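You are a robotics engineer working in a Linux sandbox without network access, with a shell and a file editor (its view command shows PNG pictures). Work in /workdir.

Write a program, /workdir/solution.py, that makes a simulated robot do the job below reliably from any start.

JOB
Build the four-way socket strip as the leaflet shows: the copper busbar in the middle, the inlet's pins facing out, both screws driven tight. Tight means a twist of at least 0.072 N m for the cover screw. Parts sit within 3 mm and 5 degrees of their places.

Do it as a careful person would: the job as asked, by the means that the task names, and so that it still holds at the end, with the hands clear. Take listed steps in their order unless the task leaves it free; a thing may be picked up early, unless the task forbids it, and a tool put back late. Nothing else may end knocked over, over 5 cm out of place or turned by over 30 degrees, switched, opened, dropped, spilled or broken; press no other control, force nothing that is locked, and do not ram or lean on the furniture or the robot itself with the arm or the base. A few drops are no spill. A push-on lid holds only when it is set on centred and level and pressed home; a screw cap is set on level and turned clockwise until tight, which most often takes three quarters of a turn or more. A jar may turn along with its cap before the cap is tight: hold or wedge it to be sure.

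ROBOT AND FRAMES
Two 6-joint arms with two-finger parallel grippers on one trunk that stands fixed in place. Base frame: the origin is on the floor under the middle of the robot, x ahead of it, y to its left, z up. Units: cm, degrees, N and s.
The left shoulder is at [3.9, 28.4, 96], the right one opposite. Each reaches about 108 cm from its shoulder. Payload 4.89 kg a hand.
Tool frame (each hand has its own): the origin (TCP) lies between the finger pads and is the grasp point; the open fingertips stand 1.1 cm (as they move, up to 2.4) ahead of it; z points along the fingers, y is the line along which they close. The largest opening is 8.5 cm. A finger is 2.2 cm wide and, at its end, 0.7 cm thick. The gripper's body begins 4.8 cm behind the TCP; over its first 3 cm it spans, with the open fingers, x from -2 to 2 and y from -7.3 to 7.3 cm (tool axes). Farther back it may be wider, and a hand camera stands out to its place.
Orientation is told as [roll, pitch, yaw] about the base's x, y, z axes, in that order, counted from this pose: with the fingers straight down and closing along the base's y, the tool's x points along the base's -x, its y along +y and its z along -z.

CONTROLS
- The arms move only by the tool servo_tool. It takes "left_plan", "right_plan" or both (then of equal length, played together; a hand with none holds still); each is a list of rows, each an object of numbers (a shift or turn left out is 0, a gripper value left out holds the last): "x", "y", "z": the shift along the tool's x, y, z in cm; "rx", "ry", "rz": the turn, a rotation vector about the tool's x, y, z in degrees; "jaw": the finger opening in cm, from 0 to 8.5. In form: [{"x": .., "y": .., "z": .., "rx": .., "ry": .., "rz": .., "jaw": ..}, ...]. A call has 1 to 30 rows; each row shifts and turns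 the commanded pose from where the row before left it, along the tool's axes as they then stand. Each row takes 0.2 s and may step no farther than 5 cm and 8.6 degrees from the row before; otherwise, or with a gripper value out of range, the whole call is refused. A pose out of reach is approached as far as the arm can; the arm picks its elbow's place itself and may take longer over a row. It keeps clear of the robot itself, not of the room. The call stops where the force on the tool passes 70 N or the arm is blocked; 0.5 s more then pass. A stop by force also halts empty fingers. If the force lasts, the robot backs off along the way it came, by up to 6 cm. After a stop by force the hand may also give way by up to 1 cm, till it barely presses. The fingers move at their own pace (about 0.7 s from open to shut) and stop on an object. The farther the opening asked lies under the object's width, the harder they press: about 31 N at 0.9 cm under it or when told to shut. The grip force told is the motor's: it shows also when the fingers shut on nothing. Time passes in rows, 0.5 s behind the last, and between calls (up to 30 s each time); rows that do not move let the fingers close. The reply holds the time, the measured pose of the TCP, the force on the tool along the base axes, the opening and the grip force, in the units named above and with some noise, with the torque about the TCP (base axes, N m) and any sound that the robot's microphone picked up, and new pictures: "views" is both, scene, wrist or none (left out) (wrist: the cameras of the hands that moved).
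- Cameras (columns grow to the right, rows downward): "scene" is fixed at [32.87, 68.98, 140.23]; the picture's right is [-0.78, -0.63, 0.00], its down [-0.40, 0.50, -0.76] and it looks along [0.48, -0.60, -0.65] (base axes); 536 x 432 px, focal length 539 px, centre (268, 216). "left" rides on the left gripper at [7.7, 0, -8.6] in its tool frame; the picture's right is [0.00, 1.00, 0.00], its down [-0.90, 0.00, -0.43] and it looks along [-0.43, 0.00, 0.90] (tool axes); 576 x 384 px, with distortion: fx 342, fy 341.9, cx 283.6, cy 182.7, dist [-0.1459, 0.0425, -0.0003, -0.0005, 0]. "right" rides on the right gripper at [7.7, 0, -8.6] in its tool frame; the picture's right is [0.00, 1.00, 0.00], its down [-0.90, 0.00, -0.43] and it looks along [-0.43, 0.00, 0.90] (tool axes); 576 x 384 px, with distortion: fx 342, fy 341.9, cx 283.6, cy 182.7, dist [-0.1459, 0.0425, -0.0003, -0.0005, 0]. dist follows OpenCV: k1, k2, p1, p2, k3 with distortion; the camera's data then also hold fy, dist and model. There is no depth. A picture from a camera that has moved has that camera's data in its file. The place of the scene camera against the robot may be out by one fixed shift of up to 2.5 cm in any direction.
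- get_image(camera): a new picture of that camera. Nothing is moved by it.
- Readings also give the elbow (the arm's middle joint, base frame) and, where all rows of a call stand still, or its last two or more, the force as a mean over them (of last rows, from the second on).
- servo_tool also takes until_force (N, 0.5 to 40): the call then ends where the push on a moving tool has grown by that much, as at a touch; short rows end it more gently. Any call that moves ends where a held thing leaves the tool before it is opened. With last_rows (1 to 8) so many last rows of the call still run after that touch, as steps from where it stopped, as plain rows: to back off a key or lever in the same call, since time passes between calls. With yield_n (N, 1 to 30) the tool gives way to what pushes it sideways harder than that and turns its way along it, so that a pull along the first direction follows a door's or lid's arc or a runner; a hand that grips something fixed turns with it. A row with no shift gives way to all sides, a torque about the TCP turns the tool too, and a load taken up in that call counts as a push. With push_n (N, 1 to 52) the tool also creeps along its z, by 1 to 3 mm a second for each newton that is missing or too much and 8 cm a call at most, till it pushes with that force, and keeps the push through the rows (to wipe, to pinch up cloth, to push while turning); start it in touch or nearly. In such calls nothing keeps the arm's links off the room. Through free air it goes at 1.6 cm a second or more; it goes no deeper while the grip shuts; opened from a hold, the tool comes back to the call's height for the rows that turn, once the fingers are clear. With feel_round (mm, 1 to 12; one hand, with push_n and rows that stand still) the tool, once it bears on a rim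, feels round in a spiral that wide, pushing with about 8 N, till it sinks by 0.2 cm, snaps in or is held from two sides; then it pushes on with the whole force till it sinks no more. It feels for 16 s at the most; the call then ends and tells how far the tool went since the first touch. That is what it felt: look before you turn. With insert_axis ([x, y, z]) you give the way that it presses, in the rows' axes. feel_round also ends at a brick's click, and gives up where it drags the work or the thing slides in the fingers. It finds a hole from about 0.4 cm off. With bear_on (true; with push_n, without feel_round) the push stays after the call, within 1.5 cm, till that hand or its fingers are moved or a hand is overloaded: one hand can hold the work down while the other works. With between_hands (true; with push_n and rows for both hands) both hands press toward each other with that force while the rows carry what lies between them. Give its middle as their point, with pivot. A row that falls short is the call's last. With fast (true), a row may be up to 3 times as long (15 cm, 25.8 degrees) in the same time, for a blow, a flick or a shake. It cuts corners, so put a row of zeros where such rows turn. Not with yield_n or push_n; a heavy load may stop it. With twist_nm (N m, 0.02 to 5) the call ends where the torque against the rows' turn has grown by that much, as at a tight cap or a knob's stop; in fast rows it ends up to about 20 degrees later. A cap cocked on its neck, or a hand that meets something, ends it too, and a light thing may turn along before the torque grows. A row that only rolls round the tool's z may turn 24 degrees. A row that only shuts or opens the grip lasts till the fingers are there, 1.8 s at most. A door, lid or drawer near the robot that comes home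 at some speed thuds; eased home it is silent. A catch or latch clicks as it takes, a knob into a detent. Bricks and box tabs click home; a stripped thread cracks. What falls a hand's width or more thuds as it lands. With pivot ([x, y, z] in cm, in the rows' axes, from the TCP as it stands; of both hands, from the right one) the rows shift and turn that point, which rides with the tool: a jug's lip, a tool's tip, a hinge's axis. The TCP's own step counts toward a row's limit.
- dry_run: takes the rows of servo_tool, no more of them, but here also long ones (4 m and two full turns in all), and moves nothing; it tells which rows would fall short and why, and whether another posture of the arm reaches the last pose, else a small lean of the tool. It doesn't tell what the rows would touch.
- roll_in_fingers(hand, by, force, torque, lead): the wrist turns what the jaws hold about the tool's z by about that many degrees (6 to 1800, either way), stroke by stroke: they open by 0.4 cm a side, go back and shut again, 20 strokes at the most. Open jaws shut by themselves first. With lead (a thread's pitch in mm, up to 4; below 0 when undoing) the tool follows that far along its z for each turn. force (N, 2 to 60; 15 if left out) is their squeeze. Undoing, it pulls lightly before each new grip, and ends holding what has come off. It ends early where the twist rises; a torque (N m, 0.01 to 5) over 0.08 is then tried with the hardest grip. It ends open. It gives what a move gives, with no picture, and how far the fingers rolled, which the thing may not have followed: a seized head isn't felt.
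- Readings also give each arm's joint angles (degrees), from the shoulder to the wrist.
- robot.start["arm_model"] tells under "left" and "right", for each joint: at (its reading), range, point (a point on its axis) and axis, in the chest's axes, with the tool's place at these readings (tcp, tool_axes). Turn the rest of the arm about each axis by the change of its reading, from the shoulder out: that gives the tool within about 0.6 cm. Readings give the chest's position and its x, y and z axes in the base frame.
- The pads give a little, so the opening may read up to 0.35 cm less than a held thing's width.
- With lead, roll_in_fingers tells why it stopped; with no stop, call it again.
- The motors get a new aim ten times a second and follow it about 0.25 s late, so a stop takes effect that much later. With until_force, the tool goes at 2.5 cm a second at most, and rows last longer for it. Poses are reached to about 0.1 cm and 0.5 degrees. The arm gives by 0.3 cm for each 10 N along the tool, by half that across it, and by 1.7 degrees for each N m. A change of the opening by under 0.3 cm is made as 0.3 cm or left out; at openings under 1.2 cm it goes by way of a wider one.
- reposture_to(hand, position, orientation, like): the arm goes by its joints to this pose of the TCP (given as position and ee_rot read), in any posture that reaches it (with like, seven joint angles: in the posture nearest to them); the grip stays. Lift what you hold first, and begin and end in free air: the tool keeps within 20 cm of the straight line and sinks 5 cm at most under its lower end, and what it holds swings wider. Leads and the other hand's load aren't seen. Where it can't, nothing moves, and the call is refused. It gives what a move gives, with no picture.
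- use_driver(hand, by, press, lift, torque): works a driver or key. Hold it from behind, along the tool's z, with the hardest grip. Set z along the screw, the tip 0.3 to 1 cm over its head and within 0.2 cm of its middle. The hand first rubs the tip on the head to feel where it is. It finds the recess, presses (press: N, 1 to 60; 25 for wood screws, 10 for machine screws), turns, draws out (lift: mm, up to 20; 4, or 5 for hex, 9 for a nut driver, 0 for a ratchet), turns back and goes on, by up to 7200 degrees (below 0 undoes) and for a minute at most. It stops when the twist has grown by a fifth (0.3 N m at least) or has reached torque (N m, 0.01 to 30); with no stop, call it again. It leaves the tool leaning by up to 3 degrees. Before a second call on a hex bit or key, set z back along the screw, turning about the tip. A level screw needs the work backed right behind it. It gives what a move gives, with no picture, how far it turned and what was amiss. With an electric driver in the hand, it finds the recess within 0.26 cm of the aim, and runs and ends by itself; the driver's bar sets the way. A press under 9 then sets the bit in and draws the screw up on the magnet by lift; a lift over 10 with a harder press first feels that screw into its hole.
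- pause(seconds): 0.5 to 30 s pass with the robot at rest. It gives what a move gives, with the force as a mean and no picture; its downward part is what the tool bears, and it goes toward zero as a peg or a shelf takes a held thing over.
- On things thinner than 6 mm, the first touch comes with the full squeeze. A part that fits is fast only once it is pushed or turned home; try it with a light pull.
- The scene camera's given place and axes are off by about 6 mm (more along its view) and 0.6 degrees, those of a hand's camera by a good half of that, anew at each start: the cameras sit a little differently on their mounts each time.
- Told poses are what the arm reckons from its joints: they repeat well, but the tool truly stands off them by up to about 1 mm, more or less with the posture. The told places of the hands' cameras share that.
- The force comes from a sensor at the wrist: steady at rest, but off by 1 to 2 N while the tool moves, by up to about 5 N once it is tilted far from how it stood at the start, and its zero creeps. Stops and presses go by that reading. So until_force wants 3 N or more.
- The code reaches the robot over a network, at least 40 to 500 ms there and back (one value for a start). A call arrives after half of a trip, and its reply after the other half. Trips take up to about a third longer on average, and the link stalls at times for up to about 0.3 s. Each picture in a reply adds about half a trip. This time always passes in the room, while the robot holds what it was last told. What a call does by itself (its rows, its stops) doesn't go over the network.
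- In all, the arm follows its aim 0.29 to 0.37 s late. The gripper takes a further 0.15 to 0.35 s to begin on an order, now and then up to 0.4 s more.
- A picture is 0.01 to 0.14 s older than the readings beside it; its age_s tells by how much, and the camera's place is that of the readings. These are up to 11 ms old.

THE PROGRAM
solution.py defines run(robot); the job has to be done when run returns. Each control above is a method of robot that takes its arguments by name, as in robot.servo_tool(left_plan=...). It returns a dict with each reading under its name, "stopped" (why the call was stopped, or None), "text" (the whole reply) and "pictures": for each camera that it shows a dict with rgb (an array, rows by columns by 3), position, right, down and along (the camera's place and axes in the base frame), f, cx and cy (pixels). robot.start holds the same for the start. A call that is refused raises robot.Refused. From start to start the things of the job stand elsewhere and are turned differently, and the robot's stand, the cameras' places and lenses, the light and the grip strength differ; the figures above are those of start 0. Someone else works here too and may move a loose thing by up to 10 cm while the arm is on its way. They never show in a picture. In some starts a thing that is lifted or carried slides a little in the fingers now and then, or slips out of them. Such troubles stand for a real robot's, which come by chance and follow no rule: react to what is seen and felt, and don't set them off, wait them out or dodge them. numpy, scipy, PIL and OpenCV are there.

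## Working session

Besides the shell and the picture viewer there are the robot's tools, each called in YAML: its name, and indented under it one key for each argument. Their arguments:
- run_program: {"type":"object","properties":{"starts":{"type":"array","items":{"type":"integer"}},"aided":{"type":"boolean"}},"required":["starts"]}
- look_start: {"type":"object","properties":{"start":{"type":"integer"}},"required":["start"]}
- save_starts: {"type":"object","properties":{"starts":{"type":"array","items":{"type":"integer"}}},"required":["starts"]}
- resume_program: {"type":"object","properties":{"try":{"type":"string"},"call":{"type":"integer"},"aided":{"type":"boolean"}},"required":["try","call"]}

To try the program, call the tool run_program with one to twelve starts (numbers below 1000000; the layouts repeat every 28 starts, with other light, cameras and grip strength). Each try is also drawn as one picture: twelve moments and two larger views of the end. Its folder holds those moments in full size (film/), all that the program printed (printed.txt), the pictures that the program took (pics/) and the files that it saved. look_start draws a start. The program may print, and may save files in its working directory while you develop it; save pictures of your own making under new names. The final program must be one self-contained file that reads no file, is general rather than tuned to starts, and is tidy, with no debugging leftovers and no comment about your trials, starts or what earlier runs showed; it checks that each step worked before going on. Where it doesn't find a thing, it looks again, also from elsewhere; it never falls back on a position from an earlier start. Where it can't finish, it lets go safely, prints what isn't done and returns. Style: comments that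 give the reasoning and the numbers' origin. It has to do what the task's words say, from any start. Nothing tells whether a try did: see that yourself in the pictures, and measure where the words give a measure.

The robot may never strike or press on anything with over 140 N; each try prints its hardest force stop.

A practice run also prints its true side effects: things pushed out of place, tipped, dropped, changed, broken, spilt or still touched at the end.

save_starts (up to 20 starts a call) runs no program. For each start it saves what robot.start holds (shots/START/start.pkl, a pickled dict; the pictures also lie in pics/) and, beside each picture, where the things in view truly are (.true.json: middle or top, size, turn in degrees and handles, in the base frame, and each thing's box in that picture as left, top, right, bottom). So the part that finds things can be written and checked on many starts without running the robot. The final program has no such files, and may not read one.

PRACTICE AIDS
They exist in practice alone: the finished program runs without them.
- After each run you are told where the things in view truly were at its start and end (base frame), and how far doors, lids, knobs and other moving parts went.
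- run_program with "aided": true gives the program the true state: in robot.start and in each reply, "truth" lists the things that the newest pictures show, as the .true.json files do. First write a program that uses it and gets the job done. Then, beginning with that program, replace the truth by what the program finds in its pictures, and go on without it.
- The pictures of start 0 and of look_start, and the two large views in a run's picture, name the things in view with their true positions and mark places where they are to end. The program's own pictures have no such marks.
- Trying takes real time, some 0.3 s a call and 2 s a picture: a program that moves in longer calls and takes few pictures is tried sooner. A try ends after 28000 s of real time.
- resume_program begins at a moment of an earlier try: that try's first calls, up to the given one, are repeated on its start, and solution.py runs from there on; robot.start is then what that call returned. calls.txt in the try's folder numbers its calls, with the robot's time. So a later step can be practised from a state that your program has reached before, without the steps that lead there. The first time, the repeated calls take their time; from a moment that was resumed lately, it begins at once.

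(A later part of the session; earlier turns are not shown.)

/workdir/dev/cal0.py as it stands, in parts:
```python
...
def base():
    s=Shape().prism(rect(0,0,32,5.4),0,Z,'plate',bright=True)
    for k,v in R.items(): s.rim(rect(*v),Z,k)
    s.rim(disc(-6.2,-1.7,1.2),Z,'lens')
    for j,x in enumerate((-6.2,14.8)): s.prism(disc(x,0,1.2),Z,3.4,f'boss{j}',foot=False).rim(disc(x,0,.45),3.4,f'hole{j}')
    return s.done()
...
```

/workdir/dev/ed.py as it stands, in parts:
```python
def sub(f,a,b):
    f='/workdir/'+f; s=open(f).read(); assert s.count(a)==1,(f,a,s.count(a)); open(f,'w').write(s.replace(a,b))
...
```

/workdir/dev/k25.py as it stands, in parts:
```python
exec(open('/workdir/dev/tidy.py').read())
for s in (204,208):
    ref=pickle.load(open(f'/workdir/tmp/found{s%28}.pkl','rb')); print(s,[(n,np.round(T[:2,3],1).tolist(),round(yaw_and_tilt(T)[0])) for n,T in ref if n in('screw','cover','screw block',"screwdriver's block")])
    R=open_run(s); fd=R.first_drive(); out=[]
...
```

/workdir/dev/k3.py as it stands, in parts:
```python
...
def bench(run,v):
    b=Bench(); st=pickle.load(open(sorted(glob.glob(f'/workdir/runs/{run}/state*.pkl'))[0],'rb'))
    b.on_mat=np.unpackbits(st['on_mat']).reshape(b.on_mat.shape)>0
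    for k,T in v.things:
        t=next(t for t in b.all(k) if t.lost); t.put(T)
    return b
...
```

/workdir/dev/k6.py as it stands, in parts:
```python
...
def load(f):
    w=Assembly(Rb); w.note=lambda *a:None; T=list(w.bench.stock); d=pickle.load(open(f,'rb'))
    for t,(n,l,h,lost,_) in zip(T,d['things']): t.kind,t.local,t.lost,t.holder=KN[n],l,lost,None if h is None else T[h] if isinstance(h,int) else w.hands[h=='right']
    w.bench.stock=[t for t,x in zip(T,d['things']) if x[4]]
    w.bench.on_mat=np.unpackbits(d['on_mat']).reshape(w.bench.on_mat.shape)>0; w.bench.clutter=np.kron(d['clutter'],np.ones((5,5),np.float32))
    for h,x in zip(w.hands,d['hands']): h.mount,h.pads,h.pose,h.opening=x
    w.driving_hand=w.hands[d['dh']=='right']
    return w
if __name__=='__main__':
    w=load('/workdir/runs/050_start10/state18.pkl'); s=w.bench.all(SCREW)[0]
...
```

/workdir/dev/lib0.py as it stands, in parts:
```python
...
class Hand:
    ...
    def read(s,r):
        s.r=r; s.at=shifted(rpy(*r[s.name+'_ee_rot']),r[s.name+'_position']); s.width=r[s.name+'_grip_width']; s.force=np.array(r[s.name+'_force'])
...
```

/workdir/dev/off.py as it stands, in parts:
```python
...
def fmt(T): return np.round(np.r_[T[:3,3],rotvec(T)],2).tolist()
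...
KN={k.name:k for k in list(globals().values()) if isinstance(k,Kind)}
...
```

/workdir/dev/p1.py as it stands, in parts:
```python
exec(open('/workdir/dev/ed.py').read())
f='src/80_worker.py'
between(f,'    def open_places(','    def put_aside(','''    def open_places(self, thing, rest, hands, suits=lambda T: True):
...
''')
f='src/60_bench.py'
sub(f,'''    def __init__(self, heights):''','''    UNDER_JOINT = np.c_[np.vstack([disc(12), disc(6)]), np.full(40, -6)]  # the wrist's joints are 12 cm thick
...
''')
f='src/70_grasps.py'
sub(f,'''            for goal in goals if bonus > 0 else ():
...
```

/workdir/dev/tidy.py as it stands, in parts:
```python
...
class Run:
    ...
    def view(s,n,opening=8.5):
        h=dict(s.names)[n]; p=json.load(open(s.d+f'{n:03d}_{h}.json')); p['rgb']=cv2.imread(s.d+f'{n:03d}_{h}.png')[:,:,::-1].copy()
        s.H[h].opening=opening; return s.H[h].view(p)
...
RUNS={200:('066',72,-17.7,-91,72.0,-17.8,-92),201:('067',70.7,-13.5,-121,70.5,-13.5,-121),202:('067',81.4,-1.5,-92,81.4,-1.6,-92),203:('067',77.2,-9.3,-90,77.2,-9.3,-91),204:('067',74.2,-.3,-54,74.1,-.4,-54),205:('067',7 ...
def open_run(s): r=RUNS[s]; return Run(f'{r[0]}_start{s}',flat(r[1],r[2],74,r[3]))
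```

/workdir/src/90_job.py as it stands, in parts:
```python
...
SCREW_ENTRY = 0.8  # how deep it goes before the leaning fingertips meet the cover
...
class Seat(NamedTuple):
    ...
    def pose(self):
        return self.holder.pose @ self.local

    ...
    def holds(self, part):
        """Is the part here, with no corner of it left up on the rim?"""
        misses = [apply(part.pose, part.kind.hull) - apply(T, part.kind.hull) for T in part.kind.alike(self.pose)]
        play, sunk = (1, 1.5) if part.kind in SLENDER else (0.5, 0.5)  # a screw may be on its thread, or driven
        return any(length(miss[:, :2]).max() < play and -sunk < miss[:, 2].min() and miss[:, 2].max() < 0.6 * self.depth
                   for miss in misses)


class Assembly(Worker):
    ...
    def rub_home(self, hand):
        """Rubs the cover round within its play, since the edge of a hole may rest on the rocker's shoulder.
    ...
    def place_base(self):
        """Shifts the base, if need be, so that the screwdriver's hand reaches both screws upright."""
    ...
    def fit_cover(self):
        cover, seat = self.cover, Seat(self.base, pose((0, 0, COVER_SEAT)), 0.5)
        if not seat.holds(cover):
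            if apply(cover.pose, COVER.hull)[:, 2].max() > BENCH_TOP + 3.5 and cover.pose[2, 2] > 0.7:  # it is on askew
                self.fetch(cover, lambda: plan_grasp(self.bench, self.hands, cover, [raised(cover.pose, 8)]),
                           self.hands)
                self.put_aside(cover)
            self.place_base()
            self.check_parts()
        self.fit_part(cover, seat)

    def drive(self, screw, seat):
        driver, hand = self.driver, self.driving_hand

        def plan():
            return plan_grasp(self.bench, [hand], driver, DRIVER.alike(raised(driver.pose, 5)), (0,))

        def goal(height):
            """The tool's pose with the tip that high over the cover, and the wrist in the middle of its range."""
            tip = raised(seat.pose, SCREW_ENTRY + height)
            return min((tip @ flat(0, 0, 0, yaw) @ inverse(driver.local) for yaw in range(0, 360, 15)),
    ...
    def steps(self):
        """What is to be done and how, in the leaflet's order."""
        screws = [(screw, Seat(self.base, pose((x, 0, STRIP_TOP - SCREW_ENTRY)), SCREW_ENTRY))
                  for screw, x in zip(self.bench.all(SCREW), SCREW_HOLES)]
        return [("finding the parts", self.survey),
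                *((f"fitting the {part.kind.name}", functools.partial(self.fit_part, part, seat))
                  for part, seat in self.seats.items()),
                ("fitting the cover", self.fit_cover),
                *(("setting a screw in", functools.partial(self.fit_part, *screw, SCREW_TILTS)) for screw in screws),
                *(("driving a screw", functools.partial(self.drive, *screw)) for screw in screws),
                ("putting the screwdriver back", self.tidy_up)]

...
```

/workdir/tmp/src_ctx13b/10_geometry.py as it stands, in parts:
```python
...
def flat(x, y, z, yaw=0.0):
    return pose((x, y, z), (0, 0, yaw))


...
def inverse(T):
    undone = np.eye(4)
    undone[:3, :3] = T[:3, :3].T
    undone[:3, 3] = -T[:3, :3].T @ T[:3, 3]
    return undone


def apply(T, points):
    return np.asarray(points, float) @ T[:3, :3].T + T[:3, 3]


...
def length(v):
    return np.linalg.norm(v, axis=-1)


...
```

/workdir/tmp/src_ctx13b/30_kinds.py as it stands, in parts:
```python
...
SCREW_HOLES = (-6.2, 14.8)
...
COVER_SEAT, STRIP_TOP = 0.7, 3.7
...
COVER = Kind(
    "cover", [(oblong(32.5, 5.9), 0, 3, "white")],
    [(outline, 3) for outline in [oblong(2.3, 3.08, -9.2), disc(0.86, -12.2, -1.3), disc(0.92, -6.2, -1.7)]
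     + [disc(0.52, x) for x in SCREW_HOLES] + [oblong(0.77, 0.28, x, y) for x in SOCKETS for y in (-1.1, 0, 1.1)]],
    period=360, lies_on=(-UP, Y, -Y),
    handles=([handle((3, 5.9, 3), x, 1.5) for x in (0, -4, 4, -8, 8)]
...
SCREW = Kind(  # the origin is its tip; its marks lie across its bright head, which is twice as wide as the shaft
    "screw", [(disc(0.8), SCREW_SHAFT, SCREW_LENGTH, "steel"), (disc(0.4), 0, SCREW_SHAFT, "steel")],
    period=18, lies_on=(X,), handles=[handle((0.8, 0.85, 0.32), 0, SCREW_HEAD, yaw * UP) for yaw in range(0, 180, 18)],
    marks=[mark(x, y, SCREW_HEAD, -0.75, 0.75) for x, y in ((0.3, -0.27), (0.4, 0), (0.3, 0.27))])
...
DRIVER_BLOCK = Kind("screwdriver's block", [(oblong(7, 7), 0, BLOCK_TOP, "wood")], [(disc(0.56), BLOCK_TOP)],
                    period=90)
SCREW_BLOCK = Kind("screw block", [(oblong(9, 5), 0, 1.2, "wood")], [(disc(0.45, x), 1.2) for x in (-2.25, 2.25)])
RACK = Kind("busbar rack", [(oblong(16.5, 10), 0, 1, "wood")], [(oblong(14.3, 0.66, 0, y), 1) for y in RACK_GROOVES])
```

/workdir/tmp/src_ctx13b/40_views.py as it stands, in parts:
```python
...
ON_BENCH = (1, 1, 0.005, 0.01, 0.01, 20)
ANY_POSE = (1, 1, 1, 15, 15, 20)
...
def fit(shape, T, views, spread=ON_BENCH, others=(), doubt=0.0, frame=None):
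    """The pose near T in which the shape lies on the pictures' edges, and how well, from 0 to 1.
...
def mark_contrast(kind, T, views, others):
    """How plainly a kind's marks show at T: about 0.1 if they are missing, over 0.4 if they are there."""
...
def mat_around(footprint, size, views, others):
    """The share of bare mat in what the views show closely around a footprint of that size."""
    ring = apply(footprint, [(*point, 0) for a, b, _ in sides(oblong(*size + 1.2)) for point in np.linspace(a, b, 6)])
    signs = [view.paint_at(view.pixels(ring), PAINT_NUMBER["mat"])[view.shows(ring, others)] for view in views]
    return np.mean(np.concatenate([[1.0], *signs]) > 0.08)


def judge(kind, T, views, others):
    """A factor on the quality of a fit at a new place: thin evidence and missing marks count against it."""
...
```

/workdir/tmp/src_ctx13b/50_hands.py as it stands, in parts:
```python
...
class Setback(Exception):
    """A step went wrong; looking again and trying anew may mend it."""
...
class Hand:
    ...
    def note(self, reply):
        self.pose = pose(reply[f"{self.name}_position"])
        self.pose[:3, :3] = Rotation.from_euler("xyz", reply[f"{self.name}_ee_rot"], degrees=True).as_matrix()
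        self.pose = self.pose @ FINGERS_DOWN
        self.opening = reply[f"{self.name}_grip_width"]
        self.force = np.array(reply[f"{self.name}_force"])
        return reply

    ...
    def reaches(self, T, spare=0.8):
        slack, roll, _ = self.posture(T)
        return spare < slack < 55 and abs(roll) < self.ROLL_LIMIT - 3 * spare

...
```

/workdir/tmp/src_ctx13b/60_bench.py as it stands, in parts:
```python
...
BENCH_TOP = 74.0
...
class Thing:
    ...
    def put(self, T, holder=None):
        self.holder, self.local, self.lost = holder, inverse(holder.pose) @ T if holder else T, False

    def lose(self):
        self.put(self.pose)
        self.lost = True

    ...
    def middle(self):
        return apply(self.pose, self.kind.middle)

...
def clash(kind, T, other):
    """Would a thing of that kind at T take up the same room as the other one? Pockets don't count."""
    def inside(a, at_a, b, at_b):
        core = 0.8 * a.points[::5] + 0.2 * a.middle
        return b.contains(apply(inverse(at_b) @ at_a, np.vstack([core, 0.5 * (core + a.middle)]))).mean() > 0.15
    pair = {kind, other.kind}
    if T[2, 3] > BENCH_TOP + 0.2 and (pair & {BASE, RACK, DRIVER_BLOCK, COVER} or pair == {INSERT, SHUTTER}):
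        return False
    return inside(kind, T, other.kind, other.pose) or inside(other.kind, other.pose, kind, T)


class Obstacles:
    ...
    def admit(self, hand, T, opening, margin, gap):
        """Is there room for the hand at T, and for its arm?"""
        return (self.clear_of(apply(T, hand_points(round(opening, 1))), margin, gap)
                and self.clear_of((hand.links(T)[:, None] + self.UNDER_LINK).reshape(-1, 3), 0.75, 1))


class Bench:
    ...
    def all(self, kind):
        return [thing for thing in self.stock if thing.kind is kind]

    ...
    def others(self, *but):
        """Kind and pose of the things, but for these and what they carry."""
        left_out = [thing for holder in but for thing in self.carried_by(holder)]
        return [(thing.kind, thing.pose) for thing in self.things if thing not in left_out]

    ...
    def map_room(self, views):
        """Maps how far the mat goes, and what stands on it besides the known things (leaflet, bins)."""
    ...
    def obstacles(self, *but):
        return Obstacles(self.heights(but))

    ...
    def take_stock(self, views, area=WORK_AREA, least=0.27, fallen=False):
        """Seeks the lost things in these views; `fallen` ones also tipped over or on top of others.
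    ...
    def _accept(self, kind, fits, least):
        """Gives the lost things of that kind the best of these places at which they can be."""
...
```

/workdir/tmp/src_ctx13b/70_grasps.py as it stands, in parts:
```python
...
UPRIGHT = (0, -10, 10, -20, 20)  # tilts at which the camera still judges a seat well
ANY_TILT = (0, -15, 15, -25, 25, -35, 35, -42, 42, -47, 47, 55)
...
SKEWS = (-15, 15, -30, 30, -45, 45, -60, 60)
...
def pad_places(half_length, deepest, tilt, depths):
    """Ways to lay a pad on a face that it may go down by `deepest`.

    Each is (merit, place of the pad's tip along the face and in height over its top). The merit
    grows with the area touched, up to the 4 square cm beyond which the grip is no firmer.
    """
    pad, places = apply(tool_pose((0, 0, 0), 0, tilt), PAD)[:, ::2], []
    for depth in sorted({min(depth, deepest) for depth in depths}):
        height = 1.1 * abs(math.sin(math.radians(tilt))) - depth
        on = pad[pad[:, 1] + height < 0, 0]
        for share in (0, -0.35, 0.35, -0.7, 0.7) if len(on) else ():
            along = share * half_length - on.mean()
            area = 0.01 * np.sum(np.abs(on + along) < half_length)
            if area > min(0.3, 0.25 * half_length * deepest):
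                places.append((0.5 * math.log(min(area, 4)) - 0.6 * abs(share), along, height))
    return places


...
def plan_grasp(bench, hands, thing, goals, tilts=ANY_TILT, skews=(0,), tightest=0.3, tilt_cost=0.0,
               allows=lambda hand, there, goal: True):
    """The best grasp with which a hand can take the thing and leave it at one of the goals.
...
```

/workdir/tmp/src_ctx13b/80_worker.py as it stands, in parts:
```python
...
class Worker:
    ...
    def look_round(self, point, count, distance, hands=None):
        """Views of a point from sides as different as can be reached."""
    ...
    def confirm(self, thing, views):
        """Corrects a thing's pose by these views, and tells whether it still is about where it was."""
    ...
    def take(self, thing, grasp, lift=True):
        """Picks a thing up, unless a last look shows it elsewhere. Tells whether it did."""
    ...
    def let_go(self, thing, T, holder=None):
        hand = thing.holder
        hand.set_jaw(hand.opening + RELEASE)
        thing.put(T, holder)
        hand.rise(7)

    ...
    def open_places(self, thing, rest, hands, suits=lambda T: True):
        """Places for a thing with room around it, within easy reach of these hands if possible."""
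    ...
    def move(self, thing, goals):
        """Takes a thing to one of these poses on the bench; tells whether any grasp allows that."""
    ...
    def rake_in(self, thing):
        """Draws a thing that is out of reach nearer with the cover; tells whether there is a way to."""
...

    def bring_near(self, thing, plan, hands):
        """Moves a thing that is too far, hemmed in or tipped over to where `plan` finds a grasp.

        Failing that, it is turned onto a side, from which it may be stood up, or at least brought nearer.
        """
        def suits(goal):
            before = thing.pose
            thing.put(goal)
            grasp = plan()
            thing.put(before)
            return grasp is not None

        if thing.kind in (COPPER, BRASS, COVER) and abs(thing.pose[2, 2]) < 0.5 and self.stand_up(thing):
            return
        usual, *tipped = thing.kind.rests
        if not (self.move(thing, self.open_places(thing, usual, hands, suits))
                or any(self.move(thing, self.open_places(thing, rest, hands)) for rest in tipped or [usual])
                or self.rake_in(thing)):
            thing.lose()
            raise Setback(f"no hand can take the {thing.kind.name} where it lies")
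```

View /workdir/tmp/a.png

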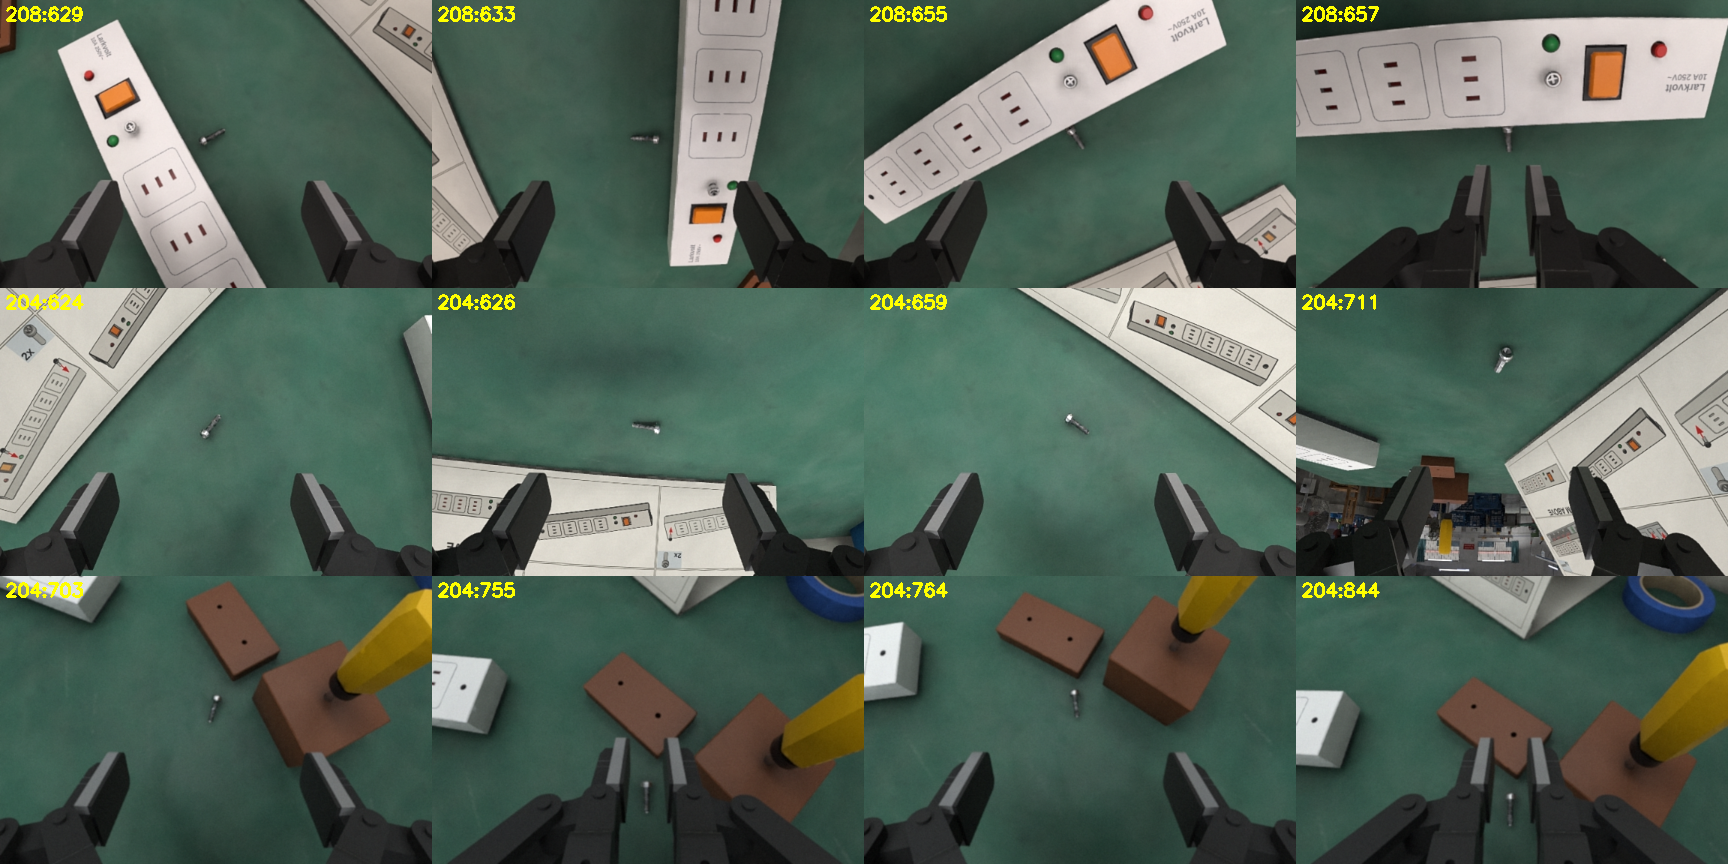

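```bash
cd /workdir; export OMP_NUM_THREADS=1 OPENBLAS_NUM_THREADS=1; cat > dev/k26.py <<'E'
exec(open('/workdir/dev/tidy.py').read())
class Rb: start=_st; Refused=KeyError
def world(s):
    R=open_run(s); w=Assembly(Rb); w.note=lambda *a:None; b=w.bench
    for n,T in pickle.load(open(f'/workdir/tmp/found{s%28}.pkl','rb')): next(t for t in b.all(KN[n]) if t.lost).put(T)
    b.map_room([R.view(n) for n,_ in R.names[:20]])
    r=RUNS[s]; w.base.put(flat(r[4],r[5],74,r[6])); w.driver.put(w.driver.pose,w.block); w.driving_hand=w.hands[1]
    for p,seat in w.seats.items(): p.put(seat.pose,seat.holder)
    w.cover.put(w.base.pose@pose((0,0,COVER_SEAT)),w.base)
    return R,w
if __name__=='__main__':
  for s,groups,at in ((208,((629,631,633),(637,639,641),(651,653,655)),(82.8,-3.5)),(204,((624,626,628),(631,633,636),(639,641,644)),(98.6,5.8))):
    R,w=world(s); b=w.bench; sc=min(b.all(SCREW),key=lambda t:length(t.middle[:2]-at))
    for ns in groups:
        sc.lose(); b.take_stock([R.view(n) for n in ns],np.array(at)[:,None]+[-14.,14],.42,True)
        print(s,ns,sc.lost or (round(sc.quality,2),fmt(sc.pose),np.round(sc.pose[:3,2],2)))
        if sc.lost: continue
        with_it,without_it=b.obstacles(),b.obstacles(sc)
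        for skews in ((0,),SKEWS):
            hs=holds(sc,ANY_TILT,skews); ok=[]
            for merit,tool,width,n in hs:
                able=[h for h in w.hands if h.reaches(tool)]
                if able: ok.append((without_it.admit(able[0],tool,width,.1,.12),any(with_it.admit(h,tool,width+k,.3,.12) for k in (.9,2.5) for h in able)))
            print('  holds',len(hs),'reach',len(ok),np.sum(ok,0) if ok else 0)
        pl=w.open_places(sc,SCREW.rests[0],w.hands); print('  places',len(pl),[bool(plan_grasp(b,w.hands,sc,pl,ANY_TILT,sk)) for sk in ((0,),SKEWS)])
E
time python3 dev/k26.py
```

```text
208 (629, 631, 633) (np.float64(0.47), [82.87, -3.43, 73.9, 112.52, -0.41, -138.16], array([-0.98, -0.02,  0.2 ]))
  holds 480 reach 300 [34 20]
  holds 2400 reach 1660 [28  0]
  places 240 [True, False]
208 (637, 639, 641) (np.float64(0.52), [82.82, -3.59, 74.2, -119.84, 2.14, 132.26], array([-0.99,  0.04,  0.1 ]))
  holds 120 reach 75 [0 0]
  holds 960 reach 735 [0 0]
  places 240 [False, False]
208 (651, 653, 655) (np.float64(0.45), [82.86, -3.58, 74.2, -118.43, 4.95, 130.71], array([-0.99,  0.08,  0.1 ]))
  holds 120 reach 75 [0 0]
  holds 960 reach 740 [0 0]
  places 240 [False, False]
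204 (624, 626, 628) (np.float64(0.57), [98.46, 5.86, 74.2, -61.48, 67.32, 67.85], array([0.09, 0.99, 0.1 ]))
  holds 120 reach 0 0
  holds 960 reach 231 [216 139]
  places 240 [False, True]
204 (631, 633, 636) (np.float64(0.57), [98.43, 5.87, 74.18, -60.36, 61.71, 66.2], array([0.09, 0.98, 0.17]))
  holds 480 reach 0 0
  holds 2400 reach 492 [462 405]
  places 240 [False, True]
204 (639, 641, 644) (np.float64(0.52), [98.52, 5.96, 73.96, -58.95, 53.58, 68.71], array([0.03, 0.96, 0.28]))
  holds 1200 reach 0 0
  holds 6720 reach 1442 [1366 1111]
  places 240 [False, True]
real	0m26.498s
user	0m25.225s
sys	0m0.461s
```

```bash
cd /workdir; export OMP_NUM_THREADS=1 OPENBLAS_NUM_THREADS=1; cat > dev/k27.py <<'E'
exec(open('/workdir/dev/k26.py').read().split("if __name__")[0])
R,w=world(204); b=w.bench
def spy(kind,fits,least):
    if kind is SCREW and fits: print('   ',[(round(float(q),2),np.round(apply(T,SCREW.middle),1).tolist()) for q,T in sorted(fits,key=lambda f:-f[0])[:7]])
    Bench._accept(b,kind,fits,least)
b._accept=spy
sc=min(b.all(SCREW),key=lambda t:length(t.middle[:2]-(87,-29))); ims=[]
for ns in ((703,705,707),(764,766,768),(838,840,842)):
    sc.lose(); vs=[R.view(n) for n in ns]; b.take_stock(vs,np.array((87,-29))[:,None]+[-14.,14],.3,True); print(ns,sc.lost or fmt(sc.pose))
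    oth=b.others(sc); T=sc.pose
    print('  fit',round(fit(SCREW,T,vs,ON_BENCH,oth)[1],2),'marks',round(mark_contrast(SCREW,T,vs,oth),2),'judge',round(judge(SCREW,T,vs,oth),2),'mat',round(mat_around(T@inverse(SCREW.rests[0]),np.array((2.3,.8)),vs,[*oth,(SCREW,T)]),2))
    ims.append(np.hstack([why(v,SCREW,T,oth,35,4) for v in vs]))
cv2.imwrite('/workdir/tmp/a.png',np.vstack(ims))
b=Bench(); b._accept=spy; vs=[R.view(n) for n,_ in R.names[:20]]; b.map_room(vs[:8]); b.take_stock(vs); print([(fmt(t.pose),t.lost) for t in b.all(SCREW)])
E
time python3 dev/k27.py
```

```text
    [(0.54, [87.5, -29.0, 74.3]), (0.52, [87.6, -29.0, 74.2]), (0.51, [87.6, -29.0, 74.2]), (0.51, [87.6, -29.0, 74.2]), (0.51, [87.6, -29.0, 74.3]), (0.5, [87.6, -29.0, 74.2]), (0.5, [87.6, -29.0, 74.2])]
(703, 705, 707) [86.72, -29.85, 74.2, -32.31, 79.85, 35.65]
  fit 0.54 marks 1.01 judge 1.0 mat 1.0
    [(0.45, [88.1, -28.5, 74.4]), (0.44, [88.1, -28.6, 74.4]), (0.44, [88.2, -28.6, 74.4]), (0.43, [88.1, -28.6, 74.4]), (0.43, [88.1, -28.6, 74.4]), (0.42, [88.1, -28.6, 74.4]), (0.42, [88.1, -28.6, 74.3])]
(764, 766, 768) [87.16, -29.18, 74.09, -33.56, 68.72, 19.17]
  fit 0.53 marks 0.66 judge 1.0 mat 1.0
    [(0.51, [88.1, -28.6, 74.3]), (0.46, [88.1, -28.6, 74.3]), (0.46, [88.1, -28.6, 74.3]), (0.45, [88.1, -28.6, 74.3]), (0.45, [88.1, -28.6, 74.3]), (0.45, [88.1, -28.6, 74.3]), (0.45, [88.1, -28.6, 74.3])]
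(838, 840, 842) [87.22, -29.34, 74.2, -27.62, 81.07, 30.48]
  fit 0.5 marks 0.87 judge 1.0 mat 1.0
    [(0.67, [98.7, 6.9, 74.3]), (0.24, [98.7, 7.0, 74.3]), (0.22, [87.7, -28.7, 74.3]), (0.18, [87.5, -28.9, 74.3]), (0.12, [72.9, 48.2, 74.3]), (0.1, [103.3, -18.9, 74.3]), (0.09, [72.6, 48.0, 74.3])]
[([98.47, 5.75, 74.2, -57.65, 69.49, 63.62], False), ([0.0, 0.0, 0.0, 0.0, 0.0, 0.0], True)]
real	1m40.161s
user	1m36.673s
sys	0m1.162s
```

View /workdir/tmp/a.png

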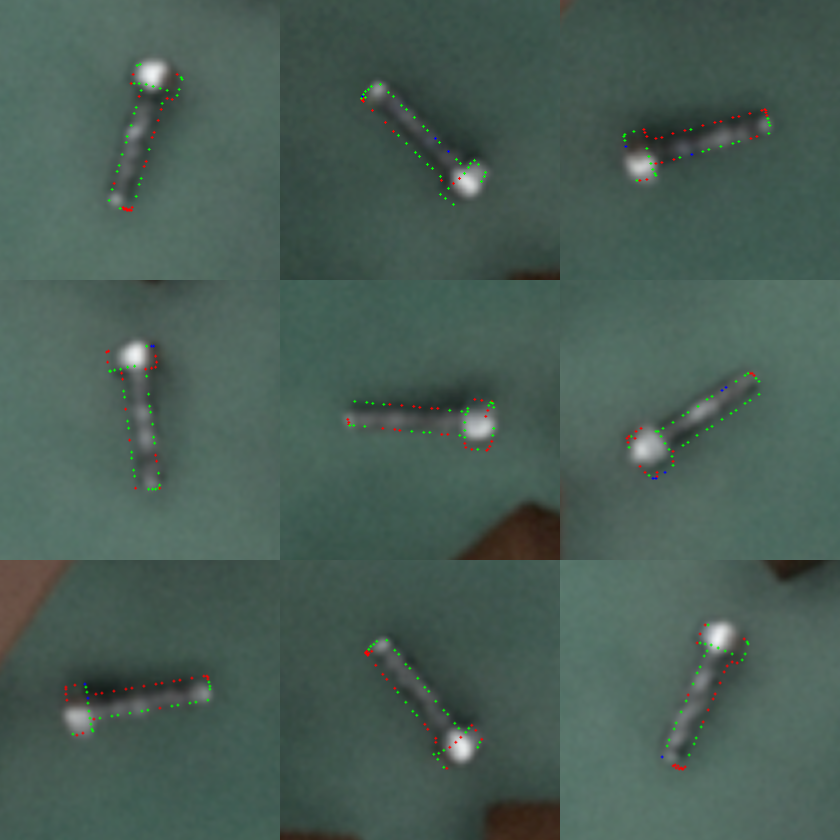

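```bash
cd /workdir; export OMP_NUM_THREADS=1 OPENBLAS_NUM_THREADS=1; cat > /tmp/e.py <<'E'
exec(open('/workdir/dev/ed.py').read())
V,B,G,W,J=('src/'+n+'.py' for n in ('40_views','60_bench','70_grasps','80_worker','90_job'))
sub(B,'''    pair = {kind, other.kind}
''','''    pair = {kind, other.kind}
    if len(pair) == 1 and length(apply(T, kind.middle) - other.middle) < 0.6:  # thin things hardly overlap even so
        return True
''')
sub(G,'''        for share in (0, -0.35, 0.35, -0.7, 0.7) if len(on) else ():
            along = share * half_length - on.mean()
''','''        # A screw's head is so short that an upright pad covers it even when it is well off centre.
        play = 0.9 if half_length < 0.3 and abs(tilt) < 10 else half_length
        for share in (0, -0.35, 0.35, -0.7, 0.7) if len(on) else ():
            along = share * play - on.mean()
''')
sub(W,'''    def bring_near(self, thing, plan, hands):
''','''    def make_room(self, thing):
        """Moves a neighbour out of the fingers' way, unless it is one of the fixtures; tells whether it did."""
        outline = KDTree(apply(thing.pose, thing.kind.points)[:, :2])
        gaps = {other: outline.query(apply(other.pose, other.kind.points)[:, :2])[0].min()
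                for other in self.bench.things
                if not (other is thing or other.holder or other.kind in (RACK, SCREW_BLOCK, DRIVER_BLOCK))}
        return any(self.move(other, self.open_places(other, other.kind.rests[0], self.hands))
                   for other in sorted(gaps, key=gaps.get) if gaps[other] < 3)

    def bring_near(self, thing, plan, hands):
''')
sub(W,'''                or self.rake_in(thing)):''','''                or self.rake_in(thing) or self.make_room(thing)):''')
sub(J,'''    def drive(self, screw, seat):
''','''    def cover_gap(self):
        """Looks how much higher than its seat the cover's highest corner stands."""
        views = self.look_round(self.cover.middle, 3, 23)
        self.confirm(self.base, views)
        T, quality = max((fit(COVER, self.cover.pose, views, ANY_POSE, self.bench.others(self.base), doubt)
                          for doubt in (0, 0.7)), key=lambda found: found[1])
        self.note("cover gap", quality, inverse(self.cover.pose) @ T, apply(T, COVER.hull)[4:, 2] - BENCH_TOP - STRIP_TOP)  # DEV
        return apply(T, COVER.hull)[:, 2].max() - BENCH_TOP - STRIP_TOP

    def close_cover(self):
        """Sees to it that the cover is down all round, or the screws would clamp it askew.

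        It rests on two posts only, so setting a screw in can rock it up onto the base's rim, which
        is 0.3 cm high. A cover that is down seems up to 0.17 cm high from the cameras' errors.
        """
        cover = self.cover
        self.fit_cover()
        self.place_base()
        for _ in range(3):
            if self.cover_gap() < 0.2:
                return
            grasp = plan_grasp(self.bench, self.hands, cover, [cover.pose], UPRIGHT, tightest=0)
            if grasp and self.take(cover, grasp, lift=False):
                self.rub_home(grasp.hand)
                self.let_go(cover, self.base.pose @ pose((0, 0, COVER_SEAT)), self.base)
        if self.cover_gap() > 0.5:  # with less, its middle is within the 3 mm allowed
            raise Setback("the cover does not go down")

    def drive(self, screw, seat):
''')
sub(J,'''                *(("driving a screw",''','''                ("closing the cover", self.close_cover),
                *(("driving a screw",''')
sub(J,'''        if not seat.holds(cover):
            if apply(cover.pose''','''        if not seat.holds(cover):
            if apply(cover.pose''')
E
python3 /tmp/e.py; grep -n "    def fit_cover" -A12 src/90_job.py; python3 dev/k26.py | head -13
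cat > dev/mkstate.py <<'E'
exec(open('/workdir/dev/k26.py').read().split("if __name__")[0])
def dump(s,R,w,n):
    T=w.bench.stock; idx=lambda h: h.name if isinstance(h,Hand) else T.index(h) if h else None
    pickle.dump(dict(things=[(t.kind.name,t.local,idx(t.holder),t.lost,True) for t in T],on_mat=np.packbits(w.bench.on_mat),clutter=w.bench.clutter[::5,::5].copy(),
      hands=[(R.H[h.name].mount,h.pads,h.pose,h.opening) for h in w.hands],home=[None]*len(T),dh='right',S=dict(t=0,pic=0,call=1)),open(f'/workdir/runs/067_start{s}/state{n}.pkl','wb'))
R,w=world(201)
for sc,x in zip(w.bench.all(SCREW),SCREW_HOLES): sc.put(w.base.pose@pose((x,0,STRIP_TOP-SCREW_ENTRY)),w.base)
dump(201,R,w,20)
R,w=world(208); a,b=w.bench.all(SCREW)
if a.middle[0]<90: a.local,b.local=b.local,a.local
a.put(w.base.pose@pose((SCREW_HOLES[0],0,STRIP_TOP-SCREW_ENTRY)),w.base); dump(208,R,w,19)
E
python3 dev/mkstate.py
cat > dev/e25.py <<'E'
_ld=_load
def _load(w,f):
    _ld(w,f)
    r=w.robot.pause(seconds=.5)
    for h in w.hands: h.note(r)
E
touch runs/067_start201/log.txt; EXP=dev/e25.py dev/build.sh 067_start201 20; grep -n "use_driver" runs/067_start201/calls.txt | head -1; ls runs/067_start201/pics | grep png | tail -12 | tr '\n' ' '; sed -n 555,572p runs/067_start201/calls.txt | tr '\n' ';'
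```

```text
258:    def fit_cover(self):
259-        cover, seat = self.cover, Seat(self.base, pose((0, 0, COVER_SEAT)), 0.5)
260-        if not seat.holds(cover):
261-            if apply(cover.pose, COVER.hull)[:, 2].max() > BENCH_TOP + 3.5 and cover.pose[2, 2] > 0.7:  # it is on askew
262-                self.fetch(cover, lambda: plan_grasp(self.bench, self.hands, cover, [raised(cover.pose, 8)]),
263-                           self.hands)
264-                self.put_aside(cover)
265-            self.place_base()
266-            self.check_parts()
267-        self.fit_part(cover, seat)
268-
269-    def cover_gap(self):
270-        """Looks how much higher than its seat the cover's highest corner stands."""
208 (629, 631, 633) (np.float64(0.47), [82.87, -3.43, 73.9, 112.52, -0.41, -138.16], array([-0.98, -0.02,  0.2 ]))
  holds 480 reach 300 [34 22]
  holds 2400 reach 1660 [34 12]
  places 240 [True, True]
208 (637, 639, 641) (np.float64(0.52), [82.82, -3.59, 74.2, -119.84, 2.14, 132.26], array([-0.99,  0.04,  0.1 ]))
  holds 120 reach 75 [4 2]
  holds 960 reach 735 [0 0]
  places 240 [True, False]
208 (651, 653, 655) (np.float64(0.45), [82.86, -3.58, 74.2, -118.43, 4.95, 130.71], array([-0.99,  0.08,  0.1 ]))
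  holds 120 reach 75 [2 0]
  holds 960 reach 740 [0 0]
  places 240 [False, False]
204 (624, 626, 628) (np.float64(0.57), [98.46, 5.86, 74.2, -61.48, 67.32, 67.85], array([0.09, 0.99, 0.1 ]))
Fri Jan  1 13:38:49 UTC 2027
612:612 1740.2 s use_driver
633_right.png 645_right.png 647_right.png 649_right.png 651_right.png 658_right.png 676_right.png 697_right.png 700_right.png 712_right.png 714_right.png 716_right.png 555 1534.5 s servo_tool;556 1535.5 s servo_tool;557 1537.1 s servo_tool;558 1539.8 s servo_tool;559 1543.5 s servo_tool;560 1545.6 s servo_tool;561 1547.9 s servo_tool;562 1552.9 s servo_tool;563 1555.3 s servo_tool;564 1558.3 s servo_tool;565 1559.7 s servo_tool;566 1562.5 s servo_tool;567 1566.0 s servo_tool;568 1567.1 s servo_tool;569 1568.7 s servo_tool;570 1571.3 s servo_tool;571 1574.6 s servo_tool;572 1576.1 s servo_tool;
```

```bash
cd /workdir && ls && cat dev/build.sh && cat dev/e25.py && cat dev/final.sh && ls runs | tail -15
```

```text
__pycache__
dev
pics
runs
shots
solution.py
src
start0
survey
tmp
tools_montage.py
#!/bin/bash
# dev/build.sh [run step]: builds solution.py with dev logging; with arguments, for resuming at that step
cd /workdir; cat src/*.py dev/devtail.py > solution.py
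if [ -n "$1" ]; then sed -i "s/^RESUME = None/RESUME = ('$1', $2)/" solution.py; grep "=== step $2\$" runs/$1/log.txt; fi
if [ -n "$3" ]; then sed -i "s/^STOP = 99/STOP = $3/" solution.py; fi
if [ -n "$SKIP" ]; then sed -i "s/^SKIP = ()/SKIP = $SKIP/" solution.py; fi
if [ -n "$EXP" ]; then sed -i "/^#EXP/r $EXP" solution.py; fi
python3 -m py_compile solution.py; date
_ld=_load
def _load(w,f):
    _ld(w,f)
    r=w.robot.pause(seconds=.5)
    for h in w.hands: h.note(r)
#!/bin/bash
cd /workdir; cat src/*.py | grep -v '# DEV$' > solution.py; python3 -m py_compile solution.py
python3 - <<'P'
import ast,re,collections
s=open('/workdir/solution.py').read(); t=ast.parse(s)
print(len(s.splitlines()),'lines; longest',max(map(len,s.splitlines())),'; over 120:',[i+1 for i,l in enumerate(s.splitlines()) if len(l)>120])
words=collections.Counter(re.findall(r'\w+',s))
defs=[n.name for n in ast.walk(t) if isinstance(n,(ast.FunctionDef,ast.ClassDef))]+[n.id for n in ast.walk(t) if isinstance(n,ast.Name) and isinstance(n.ctx,ast.Store)]+[n.attr for n in ast.walk(t) if isinstance(n,ast.Attribute) and isinstance(n.ctx,ast.Store)]
print('once:',[d for d in set(defs) if words[d]==1])
for f in ast.walk(t):
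    if isinstance(f,ast.FunctionDef):
        st={n.id for n in ast.walk(f) if isinstance(n,ast.Name) and isinstance(n.ctx,ast.Store)}|{a.arg for a in f.args.args}; ld={n.id for n in ast.walk(f) if isinstance(n,ast.Name) and isinstance(n.ctx,ast.Load)}
        if st-ld-{'_','self'}: print('unused in',f.name,st-ld-{'_','self'})
print([l.strip() for l in s.splitlines() if re.search(r'DEV|self\.note\(|truth|open\(|pickle',l)])
P
date
061_start89
062_start87
063_start87
064_start87
065_start86
066_start200
067_start201
067_start202
067_start203
067_start204
067_start205
067_start206
067_start207
067_start208
067_start209
```

```bash
cd /workdir && ls runs/067_start201 && sed -n 575,640p runs/067_start201/calls.txt | cut -c1-220
```

```text
calls.txt
film
film.png
log.txt
pics
printed.txt
solution.py
state20.pkl
575 1584.1 s servo_tool
576 1585.6 s servo_tool
577 1588.0 s servo_tool
578 1589.1 s servo_tool
579 1591.6 s servo_tool
580 1593.6 s servo_tool
581 1596.3 s servo_tool
582 1598.6 s servo_tool
583 1603.5 s servo_tool
584 1607.5 s servo_tool
585 1609.0 s servo_tool
586 1610.5 s servo_tool
587 1613.4 s servo_tool
588 1618.1 s servo_tool
589 1619.1 s servo_tool
590 1624.2 s servo_tool
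591 1625.3 s servo_tool
592 1630.4 s servo_tool
593 1631.4 s servo_tool
594 1635.3 s servo_tool
595 1636.3 s servo_tool
596 1638.0 s servo_tool
597 1640.6 s servo_tool
598 1642.9 s servo_tool
599 1644.4 s servo_tool
600 1647.7 s servo_tool
601 1651.4 s servo_tool
602 1652.4 s servo_tool
603 1654.7 s servo_tool
604 1659.1 s servo_tool
605 1661.5 s servo_tool
606 1663.5 s servo_tool
607 1665.8 s servo_tool
608 1668.1 s servo_tool
609 1670.2 s servo_tool
610 1672.2 s servo_tool
611 1673.4 s pause
612 1740.2 s use_driver
613 1789.4 s use_driver
614 1795.9 s use_driver
615 1797.4 s servo_tool
616 1799.5 s pause
617 1801.6 s servo_tool
618 1804.4 s servo_tool
619 1805.4 s servo_tool
620 1808.1 s servo_tool
621 1812.4 s servo_tool
622 1814.7 s servo_tool
623 1816.7 s servo_tool
624 1818.9 s servo_tool
625 1820.7 s servo_tool
626 1822.6 s servo_tool
627 1824.4 s servo_tool
628 1825.6 s pause
629 1879.7 s use_driver
630 1928.1 s use_driver
631 1979.9 s use_driver
632 1986.8 s use_driver
633 1995.0 s use_driver
634 1996.7 s servo_tool
635 1998.9 s pause
636 2001.0 s servo_tool
637 2004.1 s servo_tool
638 2005.1 s servo_tool
639 2006.8 s servo_tool
640 2009.4 s servo_tool
```

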